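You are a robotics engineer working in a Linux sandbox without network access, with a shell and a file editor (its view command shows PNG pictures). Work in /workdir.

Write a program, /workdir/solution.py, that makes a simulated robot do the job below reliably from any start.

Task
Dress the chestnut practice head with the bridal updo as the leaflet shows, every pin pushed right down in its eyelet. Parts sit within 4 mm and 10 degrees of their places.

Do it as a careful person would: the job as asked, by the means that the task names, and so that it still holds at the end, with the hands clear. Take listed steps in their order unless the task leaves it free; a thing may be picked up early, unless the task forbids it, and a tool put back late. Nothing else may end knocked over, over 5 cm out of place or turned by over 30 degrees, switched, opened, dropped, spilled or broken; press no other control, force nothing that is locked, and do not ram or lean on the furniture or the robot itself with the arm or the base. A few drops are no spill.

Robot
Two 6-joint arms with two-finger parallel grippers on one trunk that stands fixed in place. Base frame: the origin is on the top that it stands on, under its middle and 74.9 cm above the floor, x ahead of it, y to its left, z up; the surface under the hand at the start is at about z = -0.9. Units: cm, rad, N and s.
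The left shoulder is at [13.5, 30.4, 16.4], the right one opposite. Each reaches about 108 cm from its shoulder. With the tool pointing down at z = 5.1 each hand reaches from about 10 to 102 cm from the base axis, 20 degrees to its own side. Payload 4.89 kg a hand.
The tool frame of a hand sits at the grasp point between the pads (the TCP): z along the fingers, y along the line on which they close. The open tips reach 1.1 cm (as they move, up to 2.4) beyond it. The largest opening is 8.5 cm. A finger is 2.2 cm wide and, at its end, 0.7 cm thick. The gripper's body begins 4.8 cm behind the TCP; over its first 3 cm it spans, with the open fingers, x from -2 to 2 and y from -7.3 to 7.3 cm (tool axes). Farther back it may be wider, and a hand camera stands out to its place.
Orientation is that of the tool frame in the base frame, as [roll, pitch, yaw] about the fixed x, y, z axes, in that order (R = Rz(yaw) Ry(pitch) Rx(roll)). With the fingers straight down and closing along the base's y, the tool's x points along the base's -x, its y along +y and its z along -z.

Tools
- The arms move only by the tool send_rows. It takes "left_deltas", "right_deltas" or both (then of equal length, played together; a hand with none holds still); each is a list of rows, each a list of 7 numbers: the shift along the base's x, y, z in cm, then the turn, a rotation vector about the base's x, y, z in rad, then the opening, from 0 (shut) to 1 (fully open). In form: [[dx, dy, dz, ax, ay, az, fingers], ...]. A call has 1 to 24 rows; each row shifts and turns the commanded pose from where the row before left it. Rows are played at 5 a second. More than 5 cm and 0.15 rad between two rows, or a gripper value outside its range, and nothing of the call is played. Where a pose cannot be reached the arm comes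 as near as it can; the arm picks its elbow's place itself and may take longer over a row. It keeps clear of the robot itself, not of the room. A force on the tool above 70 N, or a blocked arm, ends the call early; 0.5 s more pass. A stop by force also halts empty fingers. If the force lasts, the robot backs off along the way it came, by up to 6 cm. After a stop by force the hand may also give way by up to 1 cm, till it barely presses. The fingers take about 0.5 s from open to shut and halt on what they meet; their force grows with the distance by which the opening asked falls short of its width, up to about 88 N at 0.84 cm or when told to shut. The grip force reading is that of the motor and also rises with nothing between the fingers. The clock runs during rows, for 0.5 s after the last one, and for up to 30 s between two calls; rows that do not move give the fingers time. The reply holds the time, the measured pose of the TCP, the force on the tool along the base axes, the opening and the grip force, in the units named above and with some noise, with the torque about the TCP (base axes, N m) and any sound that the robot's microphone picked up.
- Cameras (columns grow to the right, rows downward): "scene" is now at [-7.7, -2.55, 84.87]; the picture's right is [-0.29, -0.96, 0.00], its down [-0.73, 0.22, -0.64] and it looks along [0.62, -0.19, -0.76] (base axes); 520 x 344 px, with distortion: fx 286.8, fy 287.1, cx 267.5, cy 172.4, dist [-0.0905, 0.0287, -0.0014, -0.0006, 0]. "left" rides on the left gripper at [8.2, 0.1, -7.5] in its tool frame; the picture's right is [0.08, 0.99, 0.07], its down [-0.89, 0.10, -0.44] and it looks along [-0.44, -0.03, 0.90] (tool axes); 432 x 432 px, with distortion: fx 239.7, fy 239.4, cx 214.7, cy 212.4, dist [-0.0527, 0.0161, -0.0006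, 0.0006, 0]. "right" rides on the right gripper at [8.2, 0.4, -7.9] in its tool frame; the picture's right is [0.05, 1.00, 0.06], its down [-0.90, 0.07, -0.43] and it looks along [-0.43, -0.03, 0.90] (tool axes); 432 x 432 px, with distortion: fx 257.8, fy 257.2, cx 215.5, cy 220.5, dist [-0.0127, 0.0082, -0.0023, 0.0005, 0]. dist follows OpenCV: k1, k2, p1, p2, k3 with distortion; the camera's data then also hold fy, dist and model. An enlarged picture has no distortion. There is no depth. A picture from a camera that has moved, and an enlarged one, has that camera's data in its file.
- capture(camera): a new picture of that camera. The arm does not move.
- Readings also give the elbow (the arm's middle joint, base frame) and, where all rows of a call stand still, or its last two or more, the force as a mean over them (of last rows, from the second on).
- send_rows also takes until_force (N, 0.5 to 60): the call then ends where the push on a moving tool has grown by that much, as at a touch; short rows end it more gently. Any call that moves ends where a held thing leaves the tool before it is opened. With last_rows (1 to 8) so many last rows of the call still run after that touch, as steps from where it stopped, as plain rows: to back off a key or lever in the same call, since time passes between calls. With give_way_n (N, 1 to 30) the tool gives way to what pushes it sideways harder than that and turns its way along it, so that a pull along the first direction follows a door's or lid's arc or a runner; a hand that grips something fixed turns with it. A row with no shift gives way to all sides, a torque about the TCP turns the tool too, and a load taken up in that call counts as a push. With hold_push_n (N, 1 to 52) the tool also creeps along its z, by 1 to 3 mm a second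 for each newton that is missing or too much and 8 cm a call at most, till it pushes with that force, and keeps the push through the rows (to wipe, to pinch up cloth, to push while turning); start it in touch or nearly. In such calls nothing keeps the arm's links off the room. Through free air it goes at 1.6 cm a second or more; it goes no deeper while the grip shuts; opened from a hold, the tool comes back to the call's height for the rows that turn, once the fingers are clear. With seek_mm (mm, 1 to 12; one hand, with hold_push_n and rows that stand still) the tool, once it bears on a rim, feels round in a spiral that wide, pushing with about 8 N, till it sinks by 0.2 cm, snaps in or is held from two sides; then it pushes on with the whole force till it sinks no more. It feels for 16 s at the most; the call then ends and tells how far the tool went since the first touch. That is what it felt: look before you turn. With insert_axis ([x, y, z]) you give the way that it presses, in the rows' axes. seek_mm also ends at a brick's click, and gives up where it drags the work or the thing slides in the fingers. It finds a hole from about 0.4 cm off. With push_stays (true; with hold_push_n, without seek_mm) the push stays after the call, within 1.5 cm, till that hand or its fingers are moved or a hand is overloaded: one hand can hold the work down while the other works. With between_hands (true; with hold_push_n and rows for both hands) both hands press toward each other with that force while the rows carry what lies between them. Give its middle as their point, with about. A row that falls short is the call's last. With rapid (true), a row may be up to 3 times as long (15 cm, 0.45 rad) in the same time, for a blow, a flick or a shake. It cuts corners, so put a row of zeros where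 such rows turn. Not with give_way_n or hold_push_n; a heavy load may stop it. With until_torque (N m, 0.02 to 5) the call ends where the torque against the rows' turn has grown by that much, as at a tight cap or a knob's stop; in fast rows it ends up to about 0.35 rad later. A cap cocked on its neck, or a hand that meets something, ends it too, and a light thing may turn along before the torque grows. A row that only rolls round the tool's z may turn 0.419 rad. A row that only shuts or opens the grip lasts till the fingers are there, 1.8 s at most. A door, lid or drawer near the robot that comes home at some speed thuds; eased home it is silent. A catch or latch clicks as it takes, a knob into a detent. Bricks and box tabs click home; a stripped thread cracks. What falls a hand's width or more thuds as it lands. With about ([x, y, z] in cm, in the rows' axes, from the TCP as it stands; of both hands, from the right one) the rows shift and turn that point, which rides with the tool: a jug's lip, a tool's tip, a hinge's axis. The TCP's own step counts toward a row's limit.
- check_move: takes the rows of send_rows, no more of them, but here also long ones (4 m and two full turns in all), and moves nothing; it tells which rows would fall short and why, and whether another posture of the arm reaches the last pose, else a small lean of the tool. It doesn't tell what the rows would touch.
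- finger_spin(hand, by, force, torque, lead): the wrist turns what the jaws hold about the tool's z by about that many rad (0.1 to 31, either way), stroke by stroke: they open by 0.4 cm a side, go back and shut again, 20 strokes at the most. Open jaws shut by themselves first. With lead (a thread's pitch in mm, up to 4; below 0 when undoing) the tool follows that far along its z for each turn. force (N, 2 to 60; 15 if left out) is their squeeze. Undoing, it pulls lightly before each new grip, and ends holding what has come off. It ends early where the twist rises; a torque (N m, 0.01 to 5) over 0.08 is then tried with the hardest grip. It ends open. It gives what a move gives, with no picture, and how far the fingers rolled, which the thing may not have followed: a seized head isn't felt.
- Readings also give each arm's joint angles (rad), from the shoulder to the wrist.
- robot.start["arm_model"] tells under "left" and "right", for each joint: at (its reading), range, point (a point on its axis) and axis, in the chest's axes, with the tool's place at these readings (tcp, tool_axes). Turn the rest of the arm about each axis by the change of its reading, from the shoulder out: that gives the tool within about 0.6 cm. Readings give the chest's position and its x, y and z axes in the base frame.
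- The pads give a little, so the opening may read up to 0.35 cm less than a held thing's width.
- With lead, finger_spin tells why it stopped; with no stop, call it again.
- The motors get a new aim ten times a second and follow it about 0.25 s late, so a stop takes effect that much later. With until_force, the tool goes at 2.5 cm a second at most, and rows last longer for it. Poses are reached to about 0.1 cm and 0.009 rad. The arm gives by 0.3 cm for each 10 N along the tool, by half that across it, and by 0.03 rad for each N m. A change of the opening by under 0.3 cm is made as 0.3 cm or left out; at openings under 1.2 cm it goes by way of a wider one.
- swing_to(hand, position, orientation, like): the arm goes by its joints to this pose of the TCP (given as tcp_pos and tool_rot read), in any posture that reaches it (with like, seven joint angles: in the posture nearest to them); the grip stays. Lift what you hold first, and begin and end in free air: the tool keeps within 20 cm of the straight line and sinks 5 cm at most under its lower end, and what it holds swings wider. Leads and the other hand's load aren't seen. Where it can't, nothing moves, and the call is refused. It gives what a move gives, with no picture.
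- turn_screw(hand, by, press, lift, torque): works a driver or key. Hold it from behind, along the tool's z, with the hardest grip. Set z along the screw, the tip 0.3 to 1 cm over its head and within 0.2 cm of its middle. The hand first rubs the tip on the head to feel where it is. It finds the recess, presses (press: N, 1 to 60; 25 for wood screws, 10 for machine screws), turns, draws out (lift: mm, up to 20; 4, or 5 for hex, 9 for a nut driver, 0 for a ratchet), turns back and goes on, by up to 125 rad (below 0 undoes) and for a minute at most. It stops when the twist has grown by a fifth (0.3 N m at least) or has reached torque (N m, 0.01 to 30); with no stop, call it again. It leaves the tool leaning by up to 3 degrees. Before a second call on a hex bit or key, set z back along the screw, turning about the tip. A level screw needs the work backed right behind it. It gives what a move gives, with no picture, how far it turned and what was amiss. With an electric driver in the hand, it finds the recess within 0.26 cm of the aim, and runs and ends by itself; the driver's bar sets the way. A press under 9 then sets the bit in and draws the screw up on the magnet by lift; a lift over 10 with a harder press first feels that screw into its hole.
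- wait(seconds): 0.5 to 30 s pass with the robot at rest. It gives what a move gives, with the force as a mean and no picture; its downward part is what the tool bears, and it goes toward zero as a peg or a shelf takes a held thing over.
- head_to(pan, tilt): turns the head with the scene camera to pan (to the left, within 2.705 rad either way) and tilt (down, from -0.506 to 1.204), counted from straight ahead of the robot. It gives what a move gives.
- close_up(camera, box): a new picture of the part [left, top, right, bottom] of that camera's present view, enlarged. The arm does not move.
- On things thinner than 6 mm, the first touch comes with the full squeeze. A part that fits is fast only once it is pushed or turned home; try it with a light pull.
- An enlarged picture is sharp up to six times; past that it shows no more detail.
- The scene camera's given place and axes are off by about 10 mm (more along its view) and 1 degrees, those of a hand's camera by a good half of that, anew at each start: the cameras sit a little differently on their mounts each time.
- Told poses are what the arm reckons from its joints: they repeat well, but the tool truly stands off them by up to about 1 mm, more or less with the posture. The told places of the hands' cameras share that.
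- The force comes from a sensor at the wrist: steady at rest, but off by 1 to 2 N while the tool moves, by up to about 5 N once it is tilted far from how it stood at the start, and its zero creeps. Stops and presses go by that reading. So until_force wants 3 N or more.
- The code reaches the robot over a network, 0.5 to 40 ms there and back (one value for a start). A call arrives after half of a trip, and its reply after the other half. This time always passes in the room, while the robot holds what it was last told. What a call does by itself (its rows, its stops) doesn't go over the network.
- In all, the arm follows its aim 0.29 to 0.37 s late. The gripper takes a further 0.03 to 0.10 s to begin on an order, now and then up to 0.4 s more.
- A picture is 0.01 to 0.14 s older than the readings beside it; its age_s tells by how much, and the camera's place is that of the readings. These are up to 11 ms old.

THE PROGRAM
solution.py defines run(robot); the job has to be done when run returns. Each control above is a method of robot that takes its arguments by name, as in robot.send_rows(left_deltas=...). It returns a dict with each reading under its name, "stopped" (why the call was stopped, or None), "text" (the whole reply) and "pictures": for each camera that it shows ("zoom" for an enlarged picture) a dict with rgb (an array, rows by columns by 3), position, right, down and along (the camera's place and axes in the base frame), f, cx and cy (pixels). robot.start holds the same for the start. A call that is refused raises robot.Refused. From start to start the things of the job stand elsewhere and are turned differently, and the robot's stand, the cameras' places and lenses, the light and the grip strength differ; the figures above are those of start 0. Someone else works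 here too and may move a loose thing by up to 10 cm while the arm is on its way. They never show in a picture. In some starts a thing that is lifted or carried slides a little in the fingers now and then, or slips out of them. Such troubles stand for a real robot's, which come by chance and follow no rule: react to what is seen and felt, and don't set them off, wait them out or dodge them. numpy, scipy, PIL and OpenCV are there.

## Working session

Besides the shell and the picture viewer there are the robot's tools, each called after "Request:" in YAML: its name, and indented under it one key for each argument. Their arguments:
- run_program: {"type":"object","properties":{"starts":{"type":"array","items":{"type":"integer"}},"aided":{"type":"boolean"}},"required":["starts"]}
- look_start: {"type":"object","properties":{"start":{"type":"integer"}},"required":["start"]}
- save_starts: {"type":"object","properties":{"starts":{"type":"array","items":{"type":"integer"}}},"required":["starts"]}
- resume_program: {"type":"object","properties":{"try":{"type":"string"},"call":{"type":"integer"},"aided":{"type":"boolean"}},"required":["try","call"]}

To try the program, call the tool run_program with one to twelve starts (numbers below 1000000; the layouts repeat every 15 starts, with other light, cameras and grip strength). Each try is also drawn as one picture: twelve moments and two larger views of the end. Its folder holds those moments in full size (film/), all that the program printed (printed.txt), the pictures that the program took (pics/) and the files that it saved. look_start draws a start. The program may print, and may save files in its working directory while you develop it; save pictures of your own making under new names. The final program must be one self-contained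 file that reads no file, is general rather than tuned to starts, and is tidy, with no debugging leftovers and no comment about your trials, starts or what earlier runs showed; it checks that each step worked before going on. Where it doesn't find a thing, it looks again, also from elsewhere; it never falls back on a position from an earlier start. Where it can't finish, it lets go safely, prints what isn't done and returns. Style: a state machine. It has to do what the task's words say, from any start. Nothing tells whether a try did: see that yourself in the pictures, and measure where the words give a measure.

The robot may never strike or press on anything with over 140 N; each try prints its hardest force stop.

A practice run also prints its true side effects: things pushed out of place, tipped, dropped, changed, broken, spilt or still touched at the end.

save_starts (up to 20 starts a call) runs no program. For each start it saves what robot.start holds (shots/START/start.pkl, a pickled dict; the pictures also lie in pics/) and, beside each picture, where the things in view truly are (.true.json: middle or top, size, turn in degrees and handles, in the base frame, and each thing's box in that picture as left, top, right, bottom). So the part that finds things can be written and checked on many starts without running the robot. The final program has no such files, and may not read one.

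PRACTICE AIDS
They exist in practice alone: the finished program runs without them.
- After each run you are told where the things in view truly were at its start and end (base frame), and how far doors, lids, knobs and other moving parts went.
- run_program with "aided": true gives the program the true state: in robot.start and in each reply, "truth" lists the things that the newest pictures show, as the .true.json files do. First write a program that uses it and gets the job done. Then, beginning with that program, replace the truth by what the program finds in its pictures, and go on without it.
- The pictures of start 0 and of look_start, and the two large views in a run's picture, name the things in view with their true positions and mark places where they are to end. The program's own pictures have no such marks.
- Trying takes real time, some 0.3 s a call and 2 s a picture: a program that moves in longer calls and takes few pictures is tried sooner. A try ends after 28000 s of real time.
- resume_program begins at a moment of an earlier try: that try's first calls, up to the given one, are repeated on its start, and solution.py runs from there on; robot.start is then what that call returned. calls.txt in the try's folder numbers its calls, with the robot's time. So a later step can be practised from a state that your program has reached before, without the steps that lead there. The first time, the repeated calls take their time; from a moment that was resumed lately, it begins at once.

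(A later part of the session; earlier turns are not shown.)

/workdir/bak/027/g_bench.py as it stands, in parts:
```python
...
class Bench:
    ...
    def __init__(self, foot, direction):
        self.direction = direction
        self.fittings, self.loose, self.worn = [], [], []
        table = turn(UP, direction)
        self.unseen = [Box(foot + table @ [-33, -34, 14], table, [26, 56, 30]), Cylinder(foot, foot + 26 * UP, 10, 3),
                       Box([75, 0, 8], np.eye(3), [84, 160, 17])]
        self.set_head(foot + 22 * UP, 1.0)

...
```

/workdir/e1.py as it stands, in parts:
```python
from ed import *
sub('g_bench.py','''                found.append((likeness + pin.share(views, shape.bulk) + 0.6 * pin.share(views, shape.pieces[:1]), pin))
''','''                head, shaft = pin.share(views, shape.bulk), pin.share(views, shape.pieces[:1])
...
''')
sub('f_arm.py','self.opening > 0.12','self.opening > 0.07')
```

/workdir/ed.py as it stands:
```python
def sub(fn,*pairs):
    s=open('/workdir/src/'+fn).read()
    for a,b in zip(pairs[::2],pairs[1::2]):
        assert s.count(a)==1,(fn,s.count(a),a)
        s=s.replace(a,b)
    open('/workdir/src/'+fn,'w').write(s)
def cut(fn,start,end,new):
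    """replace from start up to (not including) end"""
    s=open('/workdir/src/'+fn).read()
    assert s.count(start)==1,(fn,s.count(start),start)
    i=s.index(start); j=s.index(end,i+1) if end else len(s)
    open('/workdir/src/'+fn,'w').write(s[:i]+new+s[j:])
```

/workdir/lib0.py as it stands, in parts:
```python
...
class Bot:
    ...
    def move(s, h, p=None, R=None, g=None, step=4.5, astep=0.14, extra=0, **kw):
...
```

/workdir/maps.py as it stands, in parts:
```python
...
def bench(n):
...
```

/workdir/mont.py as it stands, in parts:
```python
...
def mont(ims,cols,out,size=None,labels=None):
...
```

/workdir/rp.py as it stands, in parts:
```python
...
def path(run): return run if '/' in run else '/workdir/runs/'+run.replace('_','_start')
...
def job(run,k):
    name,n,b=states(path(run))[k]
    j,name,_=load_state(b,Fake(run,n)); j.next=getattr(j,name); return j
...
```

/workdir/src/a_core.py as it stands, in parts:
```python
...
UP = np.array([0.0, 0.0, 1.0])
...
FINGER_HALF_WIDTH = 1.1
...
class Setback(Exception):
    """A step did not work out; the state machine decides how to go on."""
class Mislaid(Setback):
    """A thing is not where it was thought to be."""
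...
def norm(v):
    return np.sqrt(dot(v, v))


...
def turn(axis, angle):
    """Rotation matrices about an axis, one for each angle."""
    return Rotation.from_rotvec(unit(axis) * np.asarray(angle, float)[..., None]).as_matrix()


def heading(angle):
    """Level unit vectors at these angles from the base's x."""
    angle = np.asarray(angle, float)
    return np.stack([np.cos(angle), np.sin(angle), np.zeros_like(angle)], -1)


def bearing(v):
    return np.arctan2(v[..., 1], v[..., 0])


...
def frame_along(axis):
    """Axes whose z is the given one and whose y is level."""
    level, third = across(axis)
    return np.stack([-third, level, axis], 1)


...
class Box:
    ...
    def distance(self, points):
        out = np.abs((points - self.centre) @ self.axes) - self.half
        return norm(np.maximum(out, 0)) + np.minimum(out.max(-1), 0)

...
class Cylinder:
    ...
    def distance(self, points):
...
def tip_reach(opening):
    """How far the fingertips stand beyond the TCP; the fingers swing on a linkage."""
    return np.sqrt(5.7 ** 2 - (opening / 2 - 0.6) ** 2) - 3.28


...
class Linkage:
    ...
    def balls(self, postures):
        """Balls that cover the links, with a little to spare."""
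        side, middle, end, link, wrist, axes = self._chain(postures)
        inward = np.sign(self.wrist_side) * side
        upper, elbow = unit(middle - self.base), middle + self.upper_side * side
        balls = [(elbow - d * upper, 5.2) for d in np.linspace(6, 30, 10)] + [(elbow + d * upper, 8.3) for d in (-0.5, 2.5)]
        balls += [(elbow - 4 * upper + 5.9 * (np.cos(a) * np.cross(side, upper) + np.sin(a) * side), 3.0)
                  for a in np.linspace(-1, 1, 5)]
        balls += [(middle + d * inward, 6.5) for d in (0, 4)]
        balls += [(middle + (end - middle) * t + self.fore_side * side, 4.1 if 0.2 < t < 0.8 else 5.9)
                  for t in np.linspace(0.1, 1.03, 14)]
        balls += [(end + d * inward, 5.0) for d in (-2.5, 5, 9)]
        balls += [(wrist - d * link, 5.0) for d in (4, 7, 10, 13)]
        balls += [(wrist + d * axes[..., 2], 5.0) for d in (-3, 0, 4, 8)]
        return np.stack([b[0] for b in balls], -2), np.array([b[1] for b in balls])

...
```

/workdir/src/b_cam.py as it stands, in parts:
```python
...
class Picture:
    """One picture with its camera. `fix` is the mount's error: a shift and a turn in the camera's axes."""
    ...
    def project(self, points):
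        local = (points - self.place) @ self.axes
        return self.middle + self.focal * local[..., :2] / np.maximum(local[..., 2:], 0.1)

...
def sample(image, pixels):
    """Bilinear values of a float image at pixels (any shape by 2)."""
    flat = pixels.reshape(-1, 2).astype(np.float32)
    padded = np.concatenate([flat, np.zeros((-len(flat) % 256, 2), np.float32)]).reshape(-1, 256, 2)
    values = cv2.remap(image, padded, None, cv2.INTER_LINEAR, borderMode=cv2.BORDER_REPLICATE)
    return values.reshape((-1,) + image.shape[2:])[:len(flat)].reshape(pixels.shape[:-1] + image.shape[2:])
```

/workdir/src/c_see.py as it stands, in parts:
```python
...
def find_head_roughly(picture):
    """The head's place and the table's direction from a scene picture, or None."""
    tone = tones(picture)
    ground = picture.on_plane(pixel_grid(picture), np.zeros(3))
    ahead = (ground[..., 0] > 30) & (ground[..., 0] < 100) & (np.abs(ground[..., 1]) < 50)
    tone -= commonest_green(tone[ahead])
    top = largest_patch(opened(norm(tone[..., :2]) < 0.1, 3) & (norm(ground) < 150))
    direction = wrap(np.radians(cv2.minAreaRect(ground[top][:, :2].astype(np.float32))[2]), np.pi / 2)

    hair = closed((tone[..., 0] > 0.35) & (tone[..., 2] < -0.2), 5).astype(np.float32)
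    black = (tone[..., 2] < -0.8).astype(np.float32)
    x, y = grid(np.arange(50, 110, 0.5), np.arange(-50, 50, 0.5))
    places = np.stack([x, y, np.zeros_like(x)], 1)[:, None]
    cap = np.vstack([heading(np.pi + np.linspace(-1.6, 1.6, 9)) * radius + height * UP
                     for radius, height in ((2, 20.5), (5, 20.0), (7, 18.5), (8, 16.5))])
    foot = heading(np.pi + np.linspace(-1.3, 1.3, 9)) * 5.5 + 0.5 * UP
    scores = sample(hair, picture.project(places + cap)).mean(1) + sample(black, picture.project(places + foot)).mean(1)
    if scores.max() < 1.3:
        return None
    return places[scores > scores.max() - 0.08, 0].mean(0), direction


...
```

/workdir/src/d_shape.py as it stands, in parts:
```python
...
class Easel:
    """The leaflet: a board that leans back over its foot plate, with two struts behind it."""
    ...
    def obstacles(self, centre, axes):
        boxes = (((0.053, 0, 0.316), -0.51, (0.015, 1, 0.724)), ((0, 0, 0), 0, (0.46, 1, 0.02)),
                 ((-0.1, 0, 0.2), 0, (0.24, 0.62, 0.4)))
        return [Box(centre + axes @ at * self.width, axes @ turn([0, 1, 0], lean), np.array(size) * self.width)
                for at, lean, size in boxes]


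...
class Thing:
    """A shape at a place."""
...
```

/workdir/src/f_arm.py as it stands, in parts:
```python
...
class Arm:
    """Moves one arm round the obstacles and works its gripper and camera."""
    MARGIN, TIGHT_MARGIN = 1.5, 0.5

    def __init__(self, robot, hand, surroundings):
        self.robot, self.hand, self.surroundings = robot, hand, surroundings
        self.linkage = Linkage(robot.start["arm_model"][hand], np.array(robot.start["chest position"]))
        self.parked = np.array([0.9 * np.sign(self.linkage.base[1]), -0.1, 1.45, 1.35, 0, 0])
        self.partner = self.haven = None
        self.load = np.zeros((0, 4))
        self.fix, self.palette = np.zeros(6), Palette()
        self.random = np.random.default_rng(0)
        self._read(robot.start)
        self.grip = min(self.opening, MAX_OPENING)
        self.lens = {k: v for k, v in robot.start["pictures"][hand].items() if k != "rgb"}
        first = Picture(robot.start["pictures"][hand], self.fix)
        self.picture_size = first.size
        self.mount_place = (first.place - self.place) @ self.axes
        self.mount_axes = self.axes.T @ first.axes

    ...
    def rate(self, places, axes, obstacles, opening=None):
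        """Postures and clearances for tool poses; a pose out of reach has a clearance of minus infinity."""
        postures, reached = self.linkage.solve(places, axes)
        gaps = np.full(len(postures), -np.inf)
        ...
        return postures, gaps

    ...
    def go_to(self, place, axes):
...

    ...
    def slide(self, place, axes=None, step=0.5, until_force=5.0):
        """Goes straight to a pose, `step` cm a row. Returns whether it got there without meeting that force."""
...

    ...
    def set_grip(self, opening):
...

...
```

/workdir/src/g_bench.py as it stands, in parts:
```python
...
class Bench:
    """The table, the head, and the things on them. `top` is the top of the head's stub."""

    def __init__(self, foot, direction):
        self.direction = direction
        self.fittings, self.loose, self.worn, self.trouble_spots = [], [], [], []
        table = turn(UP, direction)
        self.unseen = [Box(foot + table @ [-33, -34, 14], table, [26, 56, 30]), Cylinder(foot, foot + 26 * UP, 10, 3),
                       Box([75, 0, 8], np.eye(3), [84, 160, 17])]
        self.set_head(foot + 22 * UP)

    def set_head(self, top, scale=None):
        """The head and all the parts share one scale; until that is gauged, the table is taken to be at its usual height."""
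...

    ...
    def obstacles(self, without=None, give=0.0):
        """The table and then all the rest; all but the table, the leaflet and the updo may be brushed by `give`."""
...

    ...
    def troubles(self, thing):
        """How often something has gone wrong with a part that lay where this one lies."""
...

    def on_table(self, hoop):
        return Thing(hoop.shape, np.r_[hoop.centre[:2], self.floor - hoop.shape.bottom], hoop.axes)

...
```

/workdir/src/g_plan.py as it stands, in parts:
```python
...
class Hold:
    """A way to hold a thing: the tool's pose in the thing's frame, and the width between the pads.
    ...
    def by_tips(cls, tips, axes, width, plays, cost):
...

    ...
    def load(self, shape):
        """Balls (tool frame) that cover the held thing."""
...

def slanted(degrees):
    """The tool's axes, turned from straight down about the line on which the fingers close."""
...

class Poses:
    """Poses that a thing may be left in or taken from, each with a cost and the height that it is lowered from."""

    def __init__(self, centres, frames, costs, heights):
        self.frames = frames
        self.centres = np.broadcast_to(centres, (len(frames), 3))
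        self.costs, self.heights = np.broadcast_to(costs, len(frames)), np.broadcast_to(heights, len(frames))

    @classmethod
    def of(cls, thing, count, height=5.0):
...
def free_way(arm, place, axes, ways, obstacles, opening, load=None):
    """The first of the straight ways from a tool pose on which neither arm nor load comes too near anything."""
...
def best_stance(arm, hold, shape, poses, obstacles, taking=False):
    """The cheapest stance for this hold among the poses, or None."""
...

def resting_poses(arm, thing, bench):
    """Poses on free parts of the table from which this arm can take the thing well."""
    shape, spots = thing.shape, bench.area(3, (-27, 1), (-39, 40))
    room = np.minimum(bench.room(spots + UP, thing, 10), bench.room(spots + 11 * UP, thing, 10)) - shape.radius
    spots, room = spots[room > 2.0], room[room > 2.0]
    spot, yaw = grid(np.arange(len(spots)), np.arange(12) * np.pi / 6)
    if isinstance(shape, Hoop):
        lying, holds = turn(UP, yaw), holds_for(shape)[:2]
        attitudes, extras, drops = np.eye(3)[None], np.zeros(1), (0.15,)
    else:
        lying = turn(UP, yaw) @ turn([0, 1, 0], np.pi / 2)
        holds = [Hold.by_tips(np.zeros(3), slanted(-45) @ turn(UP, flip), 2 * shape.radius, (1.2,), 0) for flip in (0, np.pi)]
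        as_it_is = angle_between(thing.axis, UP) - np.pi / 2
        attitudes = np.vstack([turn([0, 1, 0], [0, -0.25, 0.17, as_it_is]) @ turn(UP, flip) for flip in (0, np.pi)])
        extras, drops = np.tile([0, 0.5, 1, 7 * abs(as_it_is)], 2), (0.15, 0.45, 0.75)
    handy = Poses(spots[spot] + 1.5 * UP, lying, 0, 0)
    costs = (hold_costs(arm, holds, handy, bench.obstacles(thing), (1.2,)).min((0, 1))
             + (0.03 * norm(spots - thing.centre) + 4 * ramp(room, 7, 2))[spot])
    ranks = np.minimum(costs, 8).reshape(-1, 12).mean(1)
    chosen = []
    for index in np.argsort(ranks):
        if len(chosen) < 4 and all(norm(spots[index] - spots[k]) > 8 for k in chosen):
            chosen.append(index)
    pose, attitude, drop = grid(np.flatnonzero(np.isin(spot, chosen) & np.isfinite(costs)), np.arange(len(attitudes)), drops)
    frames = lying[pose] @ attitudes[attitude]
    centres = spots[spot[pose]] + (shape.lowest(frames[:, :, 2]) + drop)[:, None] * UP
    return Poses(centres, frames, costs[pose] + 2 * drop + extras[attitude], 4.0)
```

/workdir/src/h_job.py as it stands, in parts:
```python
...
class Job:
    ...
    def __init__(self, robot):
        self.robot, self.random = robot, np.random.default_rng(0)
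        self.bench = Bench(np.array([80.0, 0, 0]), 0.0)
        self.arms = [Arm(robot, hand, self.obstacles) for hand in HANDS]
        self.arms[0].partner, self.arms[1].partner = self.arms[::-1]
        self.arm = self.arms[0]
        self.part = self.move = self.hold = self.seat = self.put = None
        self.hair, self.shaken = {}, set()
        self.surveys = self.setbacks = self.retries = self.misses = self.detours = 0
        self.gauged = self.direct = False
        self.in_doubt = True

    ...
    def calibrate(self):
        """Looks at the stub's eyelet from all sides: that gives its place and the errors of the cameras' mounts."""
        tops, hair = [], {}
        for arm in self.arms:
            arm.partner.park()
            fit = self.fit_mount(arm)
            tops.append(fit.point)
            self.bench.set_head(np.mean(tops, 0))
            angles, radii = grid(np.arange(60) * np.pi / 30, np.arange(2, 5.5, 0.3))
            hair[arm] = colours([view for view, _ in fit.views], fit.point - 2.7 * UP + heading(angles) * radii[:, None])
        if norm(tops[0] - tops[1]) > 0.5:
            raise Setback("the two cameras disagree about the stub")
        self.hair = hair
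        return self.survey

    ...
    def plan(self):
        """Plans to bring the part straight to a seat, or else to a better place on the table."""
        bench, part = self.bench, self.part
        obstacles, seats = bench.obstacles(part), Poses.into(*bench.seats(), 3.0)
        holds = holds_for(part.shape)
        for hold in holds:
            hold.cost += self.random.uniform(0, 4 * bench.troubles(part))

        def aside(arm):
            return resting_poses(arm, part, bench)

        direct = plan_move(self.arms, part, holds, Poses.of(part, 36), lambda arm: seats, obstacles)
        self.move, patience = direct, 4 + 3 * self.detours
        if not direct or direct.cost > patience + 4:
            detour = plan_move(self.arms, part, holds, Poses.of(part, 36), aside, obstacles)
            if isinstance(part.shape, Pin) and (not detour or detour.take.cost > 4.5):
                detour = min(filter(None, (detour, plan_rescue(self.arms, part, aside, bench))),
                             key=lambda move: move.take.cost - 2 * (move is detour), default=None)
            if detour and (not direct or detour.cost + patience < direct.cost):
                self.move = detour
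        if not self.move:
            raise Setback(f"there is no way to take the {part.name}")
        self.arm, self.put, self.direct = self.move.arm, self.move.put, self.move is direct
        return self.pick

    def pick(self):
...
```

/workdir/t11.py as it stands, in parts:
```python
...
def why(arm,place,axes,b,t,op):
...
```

View /workdir/tmp/a.png

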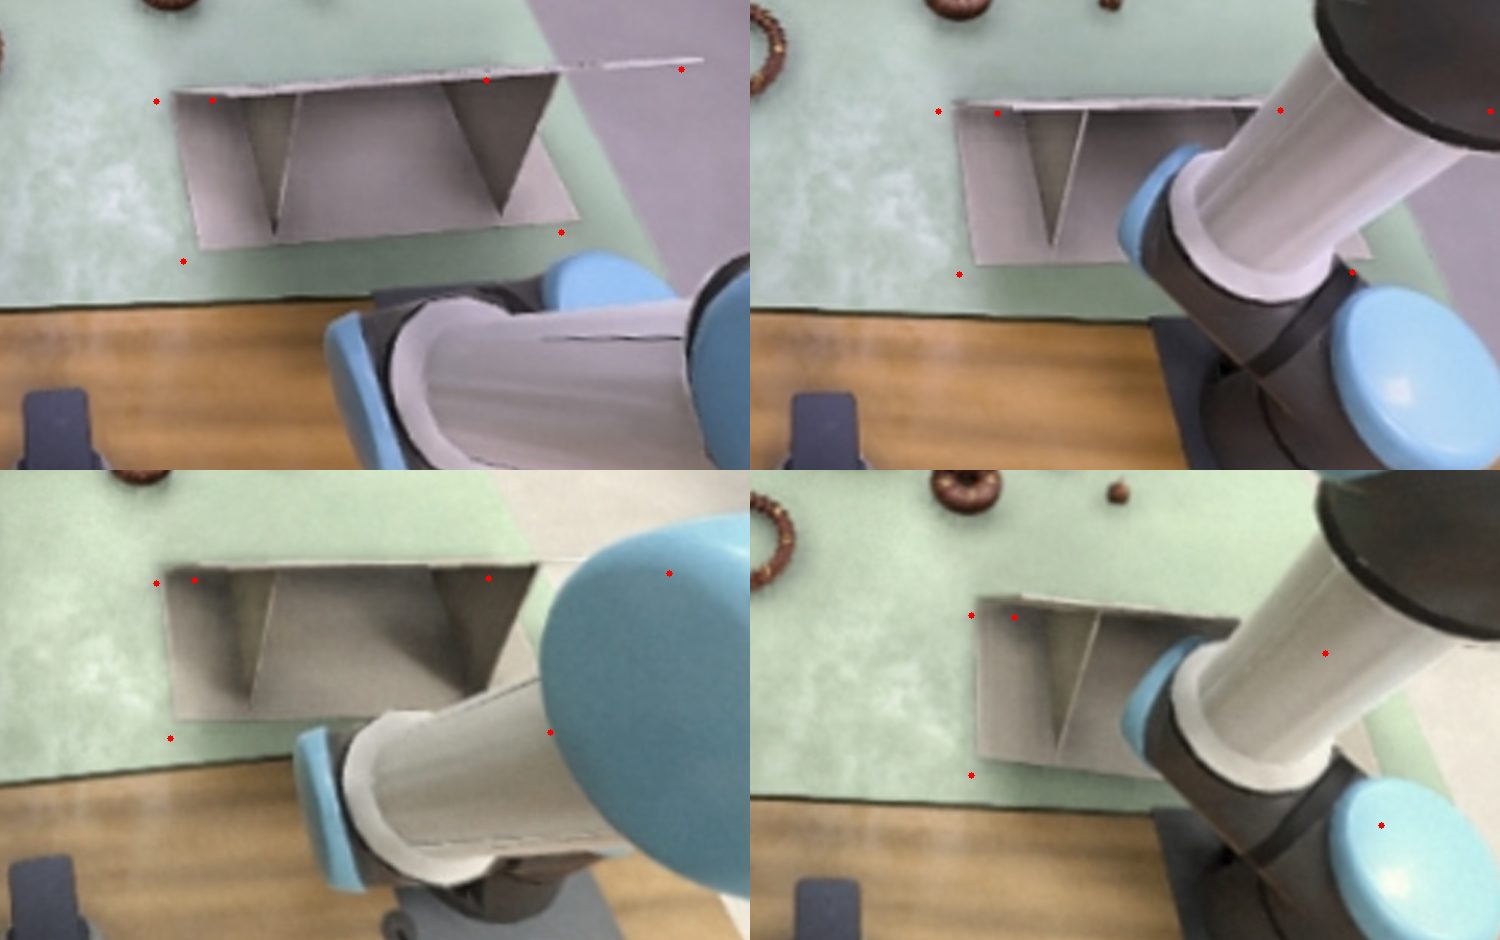

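```bash
cd /workdir && cat > /tmp/e4.py <<'EOF'
import sys; sys.path.insert(0,'/workdir')
from ed import *
sub('a_core.py','''        balls += [(middle + d * inward, 6.5) for d in (0, 4)]
''','''        balls += [(middle + d * inward, 6.5) for d in (0, 4)]
        balls += [(elbow - (self.upper - d) * upper, radius) for d, radius in ((0, 8.3), (6, 6.3), (9.5, 5.2))]
''')
sub('d_shape.py','((-0.1, 0, 0.2), 0, (0.24, 0.62, 0.4)))','((-0.11, 0, 0.235), 0.356, (0.03, 0.62, 0.5)))')
sub('f_arm.py','''        self.parked = np.array([0.9 * np.sign(self.linkage.base[1]), -0.1, 1.45, 1.35, 0, 0])
''','''        self.parked = np.array(self.PARKED[hand])
''','''    MARGIN, TIGHT_MARGIN = 1.5, 0.5
''','''    MARGIN, TIGHT_MARGIN = 1.5, 0.5
    # Swung farther out, the right arm's shoulder could reach the leaflet.
    PARKED = {"left": (0.9, -0.1, 1.45, 1.35, 0, 0), "right": (-0.5, -0.25, 1.5, 1.25, 0, 0)}
''')
sub('g_bench.py','''    def __init__(self, foot, direction):
        self.direction = direction
        self.fittings, self.loose, self.worn, self.trouble_spots = [], [], [], []
        table = turn(UP, direction)
        self.unseen = [Box(foot + table @ [-33, -34, 14], table, [26, 56, 30]), Cylinder(foot, foot + 26 * UP, 10, 3),
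                       Box([75, 0, 8], np.eye(3), [84, 160, 17])]
        self.set_head(foot + 22 * UP)
''','''    def __init__(self, top, direction):
        self.direction = direction
        self.fittings, self.loose, self.worn, self.trouble_spots = [], [], [], []
        self.set_head(top)
        # Until the table is surveyed, the arms keep out of where the leaflet, the head and the other things may be.
        foot, table = top * [1, 1, 0], turn(UP, direction)
        self.unseen = [Box(foot + table @ [-33.5, -33, 14], table, [27, 58, 30]), Cylinder(foot, foot + 26 * UP, 10, 3),
                       Box([75, 0, 8], np.eye(3), [84, 160, 17])]
''')
sub('h_job.py','Bench(np.array([80.0, 0, 0]), 0.0)','Bench(np.array([80.0, 0, 22]), 0.0)',
'            self.bench.set_head(np.mean(tops, 0))\n','            self.bench = Bench(np.mean(tops, 0), self.bench.direction)\n')
sub('c_see.py','''    """The head's place and the table's direction''','''    """The top of the head and the table's direction''','0].mean(0), direction','0].mean(0) + 22 * UP, direction')
EOF
python /tmp/e4.py; sed -i '$d' src/dbg2.py; cat >> src/dbg2.py <<'EOF'
Arm.__getattr__ = lambda s, k: np.array(Arm.PARKED[s.hand]) if k == 'parked' else object.__getattribute__(s, k)
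EOF
sed -n 150,225p src/a_core.py; cat t10.py
```

```text
    def distance(self, radii, heights):
        return sample(self.table, (np.stack([heights, radii], -1) - self.low) / self.STEP)


class Balls:
    def __init__(self, centres, radii):
        self.centres, self.radii = centres, radii
        self.centre = centres.mean(0)
        self.reach = (norm(centres - self.centre) + radii).max()

    def distance(self, points):
        squares = dot(points, points)[:, None] - 2 * points @ self.centres.T + dot(self.centres, self.centres)
        return (np.sqrt(np.maximum(squares, 0)) - self.radii).min(1)


class Yielding:
    """An obstacle that may be brushed, and so counts as smaller by `give`."""

    def __init__(self, obstacle, give):
        self.obstacle, self.give, self.centre, self.reach = obstacle, give, obstacle.centre, obstacle.reach

    def distance(self, points):
        return self.obstacle.distance(points) + self.give


def clearance(centres, radii, obstacles, enough=4.0):
    """The least gap between each set of balls (sets by balls by 3) and the obstacles, up to `enough`."""
    flat = centres.reshape(-1, 3)
    flat_radii = np.tile(radii, len(centres))
    squares = dot(flat, flat)
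    gaps = np.full(len(flat), enough, float)
    low, high = (f(np.ascontiguousarray(flat.T), 1, initial=edge) for f, edge in ((np.min, 1e3), (np.max, -1e3)))
    for thing in obstacles:
        if norm(np.clip(thing.centre, low, high) - thing.centre) > thing.reach + enough + radii.max():
            continue
        near = np.flatnonzero(squares - 2 * flat @ thing.centre + thing.centre @ thing.centre
                              < (thing.reach + enough + flat_radii) ** 2)
        if len(near):
            gaps[near] = np.minimum(gaps[near], thing.distance(flat[near]) - flat_radii[near])
    return gaps.reshape(len(centres), len(radii)).min(1)


# ---------------------------------------------------------------- the arm's shape and joints

def tip_reach(opening):
    """How far the fingertips stand beyond the TCP; the fingers swing on a linkage."""
    return np.sqrt(5.7 ** 2 - (opening / 2 - 0.6) ** 2) - 3.28


def finger_corners(opening, side, spare):
    """Points (tool frame) that span one finger, with some to spare."""
    return np.array([(x, side * (opening / 2 + y), tip_reach(opening) + spare - z)
                     for z, thick in FINGER_PROFILE + ((6.0, 2.4),) for y in (-spare, thick + spare)
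                     for x in (-FINGER_HALF_WIDTH - spare, FINGER_HALF_WIDTH + spare)])


def hand_balls(opening, fine):
    """Balls (tool frame) that cover the gripper and its camera; `fine` traces the fingertips exactly."""
    half, tip = opening / 2, tip_reach(opening)
    balls = []
    for side in (-1, 1):
        if fine:
            balls += [(x, side * (half + y), tip - z, 0.0) for x in np.linspace(-1.1, 1.1, 5)
                      for z, thick in FINGER_PROFILE for y in (0, thick)]
        else:
            balls += [(0, side * (half + y), tip - z, r) for y, z, r in ((0.4, 0.6, 1.35), (0.7, 2.4, 1.5))]
        knuckle, elbow = np.array([half + 2.4, tip - 5.1]), np.array([5.4 + 0.2 * half, -7.0 - 0.3 * half])
        joints = [(half + 0.8, tip - 4.4), (half + 0.8, tip - 5.8), *np.linspace(knuckle, elbow, 4)]
        balls += [(x, side * y, z, 1.05) for x in (-0.9, 0.9) for y, z in joints]
        balls += [(0, side * 3.2, -7.8, 2.6)]
    balls += [(0, 0, -7.4, 2.8), (0, 0, -10.4, 4.3), (0, 0, -13.0, 4.4)]
    balls += [(5.5, 0, -10.4, 2.2), (8.4, 0, -9.4, 2.3), (-4.2, 0, -10.2, 2.7)]
    balls = np.array(balls)
    return balls[:, :3], balls[:, 3]


from maps import *
np.set_printoptions(precision=2,suppress=True,linewidth=200)
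for n,ms in FAILS.items():
    b,arms=bench(n); b.loose=[t for t in b.loose if any(norm(t.centre[:2]-m)<1 for m in ms) and t.centre[2]<2]
    b.worn=[b.hoop_seat('bun'),b.hoop_seat('ring')]
    for a in arms: a.posture=np.array([0.9*np.sign(a.linkage.base[1]),-.1,1.45,1.35,0,0]); a.place,a.axes=a.linkage.pose(a.posture)
    for t in list(b.loose):
        t0=time.time(); m=plan_rescue(arms,t,lambda a:resting_poses(a,t,b),b)
        print(n,t.name,t.centre,m and f'{m.arm.hand} w{m.take.hold.width:.1f} {m.take.cost:.1f}+{m.put.cost:.1f} z={m.take.axes[:,2]} gap {m.arm.rate(m.take.place[None],m.take.axes[None],b.obstacles(t),m.take.opening)[1]}','%.0fs'%(time.time()-t0),end=' ')
        if m:
            t0=time.time(); m.arm.opening=m.take.opening
            try: print('route',len(m.arm._route(m.arm.linkage.solve(m.take.place+m.take.empty_way,m.take.axes)[0])),'%.0fs'%(time.time()-t0),end='')
            except Setback as e: print(e,end='')
        print(); b.loose.remove(t)
```

Request:
save_starts:
  starts: [59,74,89,104,119,134,149,164]

```text
shots/59: start.pkl, pics/000_scene.true.json, pics/000_right.true.json, pics/000_left.true.json
shots/74: start.pkl, pics/000_scene.true.json, pics/000_right.true.json, pics/000_left.true.json
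start 89: the simulator could not run this start; take another
shots/104: start.pkl, pics/000_scene.true.json, pics/000_right.true.json, pics/000_left.true.json
shots/119: start.pkl, pics/000_scene.true.json, pics/000_right.true.json, pics/000_left.true.json
shots/134: start.pkl, pics/000_scene.true.json, pics/000_right.true.json, pics/000_left.true.json
shots/149: start.pkl, pics/000_scene.true.json, pics/000_right.true.json, pics/000_left.true.json
shots/164: start.pkl, pics/000_scene.true.json, pics/000_right.true.json, pics/000_left.true.json
```

```bash
cd /workdir; cat > t29.py <<'EOF'
from rp import *
import json
ims=[];N=[29,44,59,74,104,119,134,149,164]
for n in N:
    st=pickle.load(open(f'shots/{n}/start.pkl','rb')); p=Picture(st['pictures']['scene'],np.zeros(6))
    x,y=np.meshgrid(np.arange(95,5,-.25),np.arange(5,-85,-.25),indexing='ij')
    ims.append(sample(p.rgb.astype(np.float32),p.project(np.stack([x,y,0*x],-1))).astype(np.uint8)[:,:,::-1].copy())
    print(n,st['right_joint angles'][:2],[(t['centre'][:2],t['yaw'],t['tilt']) for t in json.load(open(f'shots/{n}/pics/000_scene.true.json'))['things'] if 'curl' in t['name']])
mont(ims,5,'tmp/a.png',(320,320),[str(n) for n in N])
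EOF
python t29.py
```

```text
29 [0.122, -0.222] [([55.0, -38.3], 66.0, 90), ([60.4, -32.0], -4.0, 90), ([67.0, -49.7], 84.0, 90), ([81.6, -45.9], 153.0, 90), ([82.1, -20.3], -61.0, 90)]
44 [-0.038, -0.176] [([55.4, -38.5], 68.0, 90), ([61.2, -32.4], 2.0, 90), ([66.9, -49.6], 86.0, 90), ([81.7, -45.7], 152.0, 90), ([85.2, -19.0], -112.0, 180)]
59 [0.056, -0.089] [([55.8, -37.7], 77.0, 90), ([60.6, -32.5], 1.0, 90), ([63.2, -49.4], 70.0, 180), ([81.7, -45.7], 152.0, 90), ([82.0, -20.6], -57.0, 90)]
74 [-0.049, -0.169] [([52.2, -36.9], 21.0, 180), ([60.8, -28.7], -40.0, 180), ([63.5, -49.4], 72.0, 180), ([81.7, -45.7], 152.0, 90), ([85.3, -18.9], -106.0, 180)]
104 [-0.017, -0.166] [([55.4, -38.5], 68.0, 90), ([60.4, -32.0], -4.0, 90), ([63.4, -49.4], 75.0, 180), ([81.6, -46.0], 151.0, 90), ([82.4, -21.7], -54.0, 90)]
119 [0.199, -0.154] [([55.3, -38.5], 63.0, 90), ([60.5, -32.2], -4.0, 90), ([65.7, -49.5], 86.0, 90), ([81.9, -20.5], -62.0, 90)]
134 [0.068, -0.082] [([55.7, -38.0], 69.0, 90), ([60.8, -28.9], -44.0, 180), ([63.5, -49.3], 75.0, 180), ([81.7, -45.6], 153.0, 90), ([82.1, -21.3], -54.0, 90)]
149 [-0.009, -0.147] [([55.0, -38.4], 65.0, 90), ([61.2, -32.5], 2.0, 90), ([63.6, -49.4], 74.0, 180), ([81.7, -45.7], 152.0, 90), ([81.9, -20.5], -60.0, 90)]
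164 [-0.08, -0.185] [([52.3, -36.9], 17.0, 180), ([60.7, -28.7], -42.0, 180), ([63.6, -49.4], 75.0, 180), ([81.7, -45.7], 152.0, 90), ([85.2, -18.8], -104.0, 180)]
```

View /workdir/tmp/a.png

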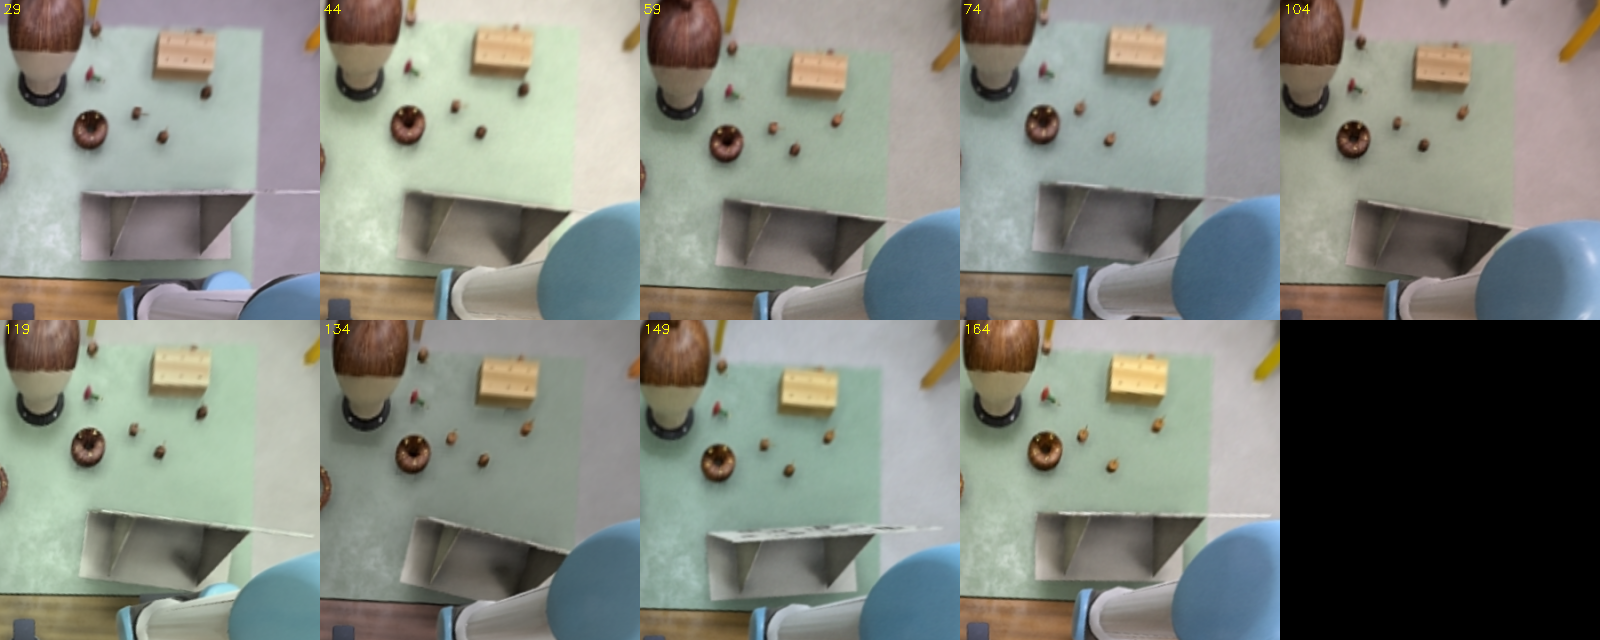

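```bash
cd /workdir && cat > t30.py <<'EOF'
from t11 import *
import itertools,time
j=job('041_44',123); b,t=j.bench,j.part; arm=j.arms[1]; sh=t.shape; frame=frame_along(t.axis)
w=sh.top-sh.collar; op=w+.7
def best(overlap,skew,obs,op=op):
    def tools(g):
        base=np.roll(np.eye(3),1,0)
        A=turn(UP,3.5*g[:,0])@base@Rotation.from_euler('ZX',np.c_[np.pi*(g[:,5]>0)+skew*g[:,1],skew*g[:,2]]).as_matrix()
        a=1.8*g[:,3]; d=.45+.45*g[:,4]; rho=np.hypot(np.maximum(abs(a)-1.1,0),d)
        P=a[:,None]*A[...,0]-(d+tip_reach(w))[:,None]*A[...,2]
        return t.centre+P@frame.T,frame@A,(rho>.28)&(rho<sh.radius-overlap)
    def merit(g):
        P,A,ok=tools(g); return np.where(ok,arm.rate(P,A,obs,op)[1],-np.inf)
    g=arm.random.uniform(-1,1,(8000,6))
    for s in np.geomspace(.04,.004,7):
        B=g[np.argsort(-merit(g))[:20]]; g=np.vstack([B,np.clip(np.repeat(B,20,0)+s*arm.random.normal(size=(400,6))*[1,8,8,8,8,0],-1,1)])
    P,A,_=tools(B[:1]); return merit(B[:1])[0],P[0],A[0],B[0]
for x,y,yaw in ((27.56,-36.83,-6.8),(25.5,-36,0),(25.5,-33,-8),(27,-41,-15),(27,-40,8),(30.5,-36,0),(35,-36,0)):
    b.fittings[0]=Thing(Easel(41.2),[x,y,b.floor],turn(UP,np.radians(yaw))); obs=b.obstacles(t)
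    R=[best(o,s,obs) for o,s in ((1.0,0),(.5,0),(1.0,.25),(.5,.25))]
    print(x,y,yaw,np.array([r[0] for r in R]),R[-1][3],why(arm,*R[-1][1:3],b,t,op))
EOF
python t30.py
```

```text
27.56 -36.83 -6.8 [-0.02  0.03  0.    0.05] [ 0.14 -1.   -0.1  -0.46  0.85  0.18] q=[-0.18  0.68  1.67  2.81 -0.17  0.01] z=[ 0.4  -0.24 -0.89] leaflet link7 0.22; holder hand[ 1.1  -2.53  1.29] 0.09
25.5 -36 0 [-0.55 -0.51 -0.53 -0.48] [ 0.13 -0.96  0.46  0.01  0.84  0.71] q=[-0.13  0.71  1.65  2.77 -0.32  0.08] z=[ 0.34 -0.36 -0.87] leaflet link8 -1.91; holder hand[ 1.1  -2.28  1.79] -0.47
25.5 -33 -8 [-0.49 -0.45 -0.45 -0.39] [ 0.14 -0.94  0.92 -0.14  0.83  0.19] q=[-0.08  0.74  1.61  2.76 -0.47  0.14] z=[ 0.32 -0.48 -0.82] leaflet link8 -1.56; holder hand[ 1.1  -2.28  1.79] -0.33
27 -41 -15 [0.15 0.22 0.22 0.27] [ 0.14 -1.    0.6  -0.6   0.82  0.4 ] q=[-0.11  0.73  1.62  2.77 -0.37  0.08] z=[ 0.35 -0.4  -0.85] leaflet link7 1.09; holder hand[ 1.1  -2.53  1.29] 0.28
27 -40 8 [-0.54 -0.51 -0.53 -0.48] [ 0.13 -0.79  0.21 -0.01  0.85  0.91] q=[-0.15  0.69  1.66  2.76 -0.25  0.1 ] z=[ 0.35 -0.3  -0.89] leaflet link8 -1.93; holder hand[ 1.1  -2.28  1.79] -0.48
30.5 -36 0 [0.28 0.39 0.38 0.43] [ 0.14 -0.78  0.21 -0.77  0.71  0.95] q=[-0.15  0.7   1.64  2.8  -0.26  0.1 ] z=[ 0.38 -0.32 -0.87] leaflet link7 1.73; holder hand[ 1.1  -2.53  1.29] 0.43
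35 -36 0 [0.76 0.94 1.   1.  ] [ 0.08 -0.87 -0.47 -1.   -0.4   0.4 ] q=[-0.24  0.71  1.5   2.47  0.    0.02] z=[ 0.25 -0.06 -0.97] 
```

```bash
cd /workdir && cat > /tmp/e5.py <<'EOF'
import sys; sys.path.insert(0,'/workdir')
from ed import *
sub('g_plan.py','''class Poses:
''','''def hooking_holds():
    """Ways to hook both fingertips over an upper edge that runs along y and faces x."""
    holds = []
    for slant, flip, width in itertools.product(range(0, 60, 10), (0, np.pi), (3.0, 5.5, 8.0)):
        corner = np.array([0.5 + 0.6 * np.tan(np.radians(slant)), 0, -0.6])
        holds.append(Hold.by_tips(corner - FINGER_HALF_WIDTH * slanted(-slant)[:, 0], slanted(-slant) @ turn(UP, flip),
                                  width, (0,), slant / 25 + abs(width - 5.5) / 5))
    return holds


class Poses:
''','''def resting_poses(arm, thing, bench):
''','''def plan_shove(arms, holder, pin, bench):
    """An arm, its stance and its way to draw the holder a little away from the pin, or None."""
    half, offset = holder.shape.size / 2, (pin.centre - holder.centre) @ holder.axes
    side = max(heading(np.arange(4) * np.pi / 2), key=lambda side: side @ offset - np.abs(side) @ half)
    way = -3.9 * holder.axes @ side
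    edge = Poses(holder.centre + holder.axes @ ((side + UP) * half), turn(UP, [bearing(-way)]), 0, 3.0)
    plans = []
    for arm, hold in itertools.product(arms, hooking_holds()):
        stance = best_stance(arm, hold, holder.shape, edge, bench.obstacles())
        if stance and free_way(arm, stance.place, stance.axes, [way], bench.obstacles(holder), hold.width) is not None:
            plans.append((arm, stance, way))
    return min(plans, key=lambda plan: plan[1].cost, default=None)


def resting_poses(arm, thing, bench):
''')
sub('g_bench.py','''        self.fittings, self.loose, self.worn, self.trouble_spots = [], [], [], []
''','''        self.fittings, self.loose, self.worn = [], [], []
        self.trouble_spots, self.shoved_from = [], []
''','''    def on_table(self, hoop):''','''    def holder_beside(self, pin):
        """The holder that the pin lies against, if that lies flat and has not been shoved yet; else None."""
        for holder in self.fittings[1:]:
            flat = holder.shape.size.argmin() == 2
            beside = holder.obstacles()[0].distance(np.r_[pin.centre[:2], self.floor + 1][None])[0]
            if flat and 0 < beside < 4 and all(norm(place - holder.centre) > 10 for place in self.shoved_from):
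                return holder
        return None

    def on_table(self, hoop):''')
sub('h_job.py','''        if not self.move:
            raise Setback(f"there is no way to take the {part.name}")
        self.arm, self.put, self.direct = self.move.arm, self.move.put, self.move is direct
        return self.pick
''','''        if bench.holder_beside(part) and (not self.move or bench.troubles(part) == 2):
            return self.make_room
        if not self.move:
            raise Setback(f"there is no way to take the {part.name}")
        self.arm, self.put, self.direct = self.move.arm, self.move.put, self.move is direct
        return self.pick

    def make_room(self):
        """Draws the holder that the part lies against some 3 cm away from it; the next survey shows how far it went."""
        holder = self.bench.holder_beside(self.part)
        shove = plan_shove(self.arms, holder, self.part, self.bench)
        if not shove:
            raise Setback(f"there is no way to make room for the {self.part.name}")
        arm, stance, way = shove
        self.arm = arm
        arm.set_grip(stance.opening)
        arm.go_to(stance.place + stance.empty_way, stance.axes)
        arm.slide(stance.place, stance.axes, 0.25)
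        if norm(arm.place - stance.place) > 0.4:
            raise Mislaid("the fingers met something at the holder")
        self.bench.shoved_from.append(holder.centre)
        arm.slide(stance.place + way, stance.axes, 0.25, 15)
        arm.slide(arm.place - 0.1 * way + stance.empty_way, until_force=15)
        self.in_doubt = True
        return self.survey
''')
EOF
python /tmp/e5.py; echo "Bench.shoved_from = []" >> src/dbg2.py; cat > t30.py <<'EOF'
from t11 import *
import itertools,time
j=job('041_44',123); b,t=j.bench,j.part; arm=j.arms[1]; H=b.holder_beside(t); c=H.centre.copy(); b.trouble_spots=[]
for x,y,yaw in ((27.56,-36.83,-6.8),(25.5,-36,0),(25.5,-33,-8),(27,-40,8),(23.5,-36,0)):
    b.fittings[0]=Thing(Easel(41.2),[x,y,b.floor],turn(UP,np.radians(yaw))); H.centre=c.copy()
    s=plan_shove(j.arms,H,t,b)
    print(x,y,yaw,s and (round(s[1].cost,1),s[1].opening,s[2],why(arm,s[1].place,s[1].axes,b,None,s[1].opening)))
    if not s: continue
    H.centre=c+s[2]*3.3/3.9; t0=time.time()
    try: r=j.plan().__name__; m=j.move; print('    ',r,m and (j.direct,round(m.take.cost,1),round(m.take.hold.width,1),why(m.arm,m.take.place,m.take.axes,b,t,m.take.opening)),'%.0fs'%(time.time()-t0))
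    except Setback as e: print('    ',e)
EOF
python t30.py
```

```text
27.56 -36.83 -6.8 None
25.5 -36 0 None
25.5 -33 -8 None
27 -40 8 None
23.5 -36 0 None
```

```bash
cd /workdir && cat > t31.py <<'EOF'
from t11 import *
j=job('041_44',123); b,pin=j.bench,j.part; arm=j.arms[1]; holder=b.holder_beside(pin)
half, offset = holder.shape.size / 2, (pin.centre - holder.centre) @ holder.axes
side = max(heading(np.arange(4) * np.pi / 2), key=lambda side: side @ offset - np.abs(side) @ half)
way = -3.9 * holder.axes @ side
edge = Poses(holder.centre + holder.axes @ ((side + UP) * half), turn(UP, [bearing(-way)]), 0, 3.0)
print(way,edge.centres,edge.frames)
for h in hooking_holds()[1::3]:
    (p,),(a,)=[x[0] for x in edge.tools([h])]
    print(arm.rate(p[None],a[None],b.obstacles(),h.width)[1],why(arm,p,a,b,None,h.width))
EOF
python t31.py
```

```text
[-3.89  0.29  0.  ] [[ 79.68 -43.5    3.51]] [[[ 1.    0.07  0.  ]
  [-0.07  1.    0.  ]
  [ 0.    0.    1.  ]]]
[-0.26] q=[-0.2   0.76  1.29  2.05  0.   -0.13] z=[ 0.  0. -1.] leaflet link7 -1.05; holder hand[ 1.1  -2.75  2.  ] 0.50; curl hand[ 0.   -3.45  2.  ] 0.27
[-inf] q=[-0.2   0.76  1.29  2.05  0.    3.02] z=[ 0.  0. -1.] leaflet link7 -1.05; holder hand[-1.1   2.75  2.  ] 0.50; curl hand[0.   3.45 2.  ] 0.27
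[-0.02] q=[-0.21  0.69  1.47  2.34  0.02 -0.13] z=[ 0.17 -0.01 -0.98] leaflet link8 -0.07; holder hand[1.1  3.85 1.4 ] 0.50; curl hand[ 0.55 -3.45  2.  ] 0.39
[-inf] q=[-0.21  0.69  1.47  2.34  0.02  3.01] z=[ 0.17 -0.01 -0.98] leaflet link8 -0.07; holder hand[-1.1  -3.85  1.4 ] 0.50; curl hand[-0.55  3.45  2.  ] 0.39
[0.09] q=[-0.22  0.66  1.62  2.63  0.05 -0.13] z=[ 0.34 -0.03 -0.94] leaflet link8 0.37; holder hand[ 1.1  -2.75  1.4 ] 0.51; curl hand[ 1.1  -3.45  2.  ] 0.42
[-inf] q=[-0.22  0.66  1.62  2.63  0.05  3.01] z=[ 0.34 -0.03 -0.94] leaflet link8 0.37; holder hand[-1.1   2.75  1.4 ] 0.51; curl hand[-1.1   3.45  2.  ] 0.42
[0.08] q=[-0.23  0.65  1.75  2.92  0.08 -0.13] z=[ 0.5  -0.04 -0.87] leaflet link8 0.32; holder hand[ 1.1 -4.1  0.9] 0.46; curl hand[ 1.1  -3.45  2.  ] 0.38
[-inf] q=[-0.23  0.65  1.75  2.92  0.08  3.01] z=[ 0.5  -0.04 -0.87] leaflet link8 0.32; holder hand[-1.1  4.1  0.9] 0.46; curl hand[-1.1   3.45  2.  ] 0.38
[-0.06] q=[-0.24  0.68  1.84  3.22  0.1  -0.12] z=[ 0.64 -0.05 -0.77] leaflet link8 -0.25; holder hand[ 1.1 -4.1  0.9] 0.38; curl hand[ 1.1  -3.45  2.  ] 0.33
[-inf] q=[-0.24  0.68  1.84  3.22  0.1   3.02] z=[ 0.64 -0.05 -0.77] leaflet link8 -0.25; holder hand[-1.1  4.1  0.9] 0.38; curl hand[-1.1   3.45  2.  ] 0.33
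[-inf] q=[-0.25  0.75  1.9   3.52  0.13 -0.11] z=[ 0.76 -0.06 -0.64] leaflet link8 -1.30; holder hand[ 1.1 -4.1  0.9] 0.39; curl hand[ 1.1  -3.45  2.  ] 0.29
[-inf] q=[-0.25  0.75  1.9   3.52  0.13  3.03] z=[ 0.76 -0.06 -0.64] leaflet link8 -1.30; holder hand[-1.1  4.1  0.9] 0.39; curl hand[-1.1   3.45  2.  ] 0.29
```

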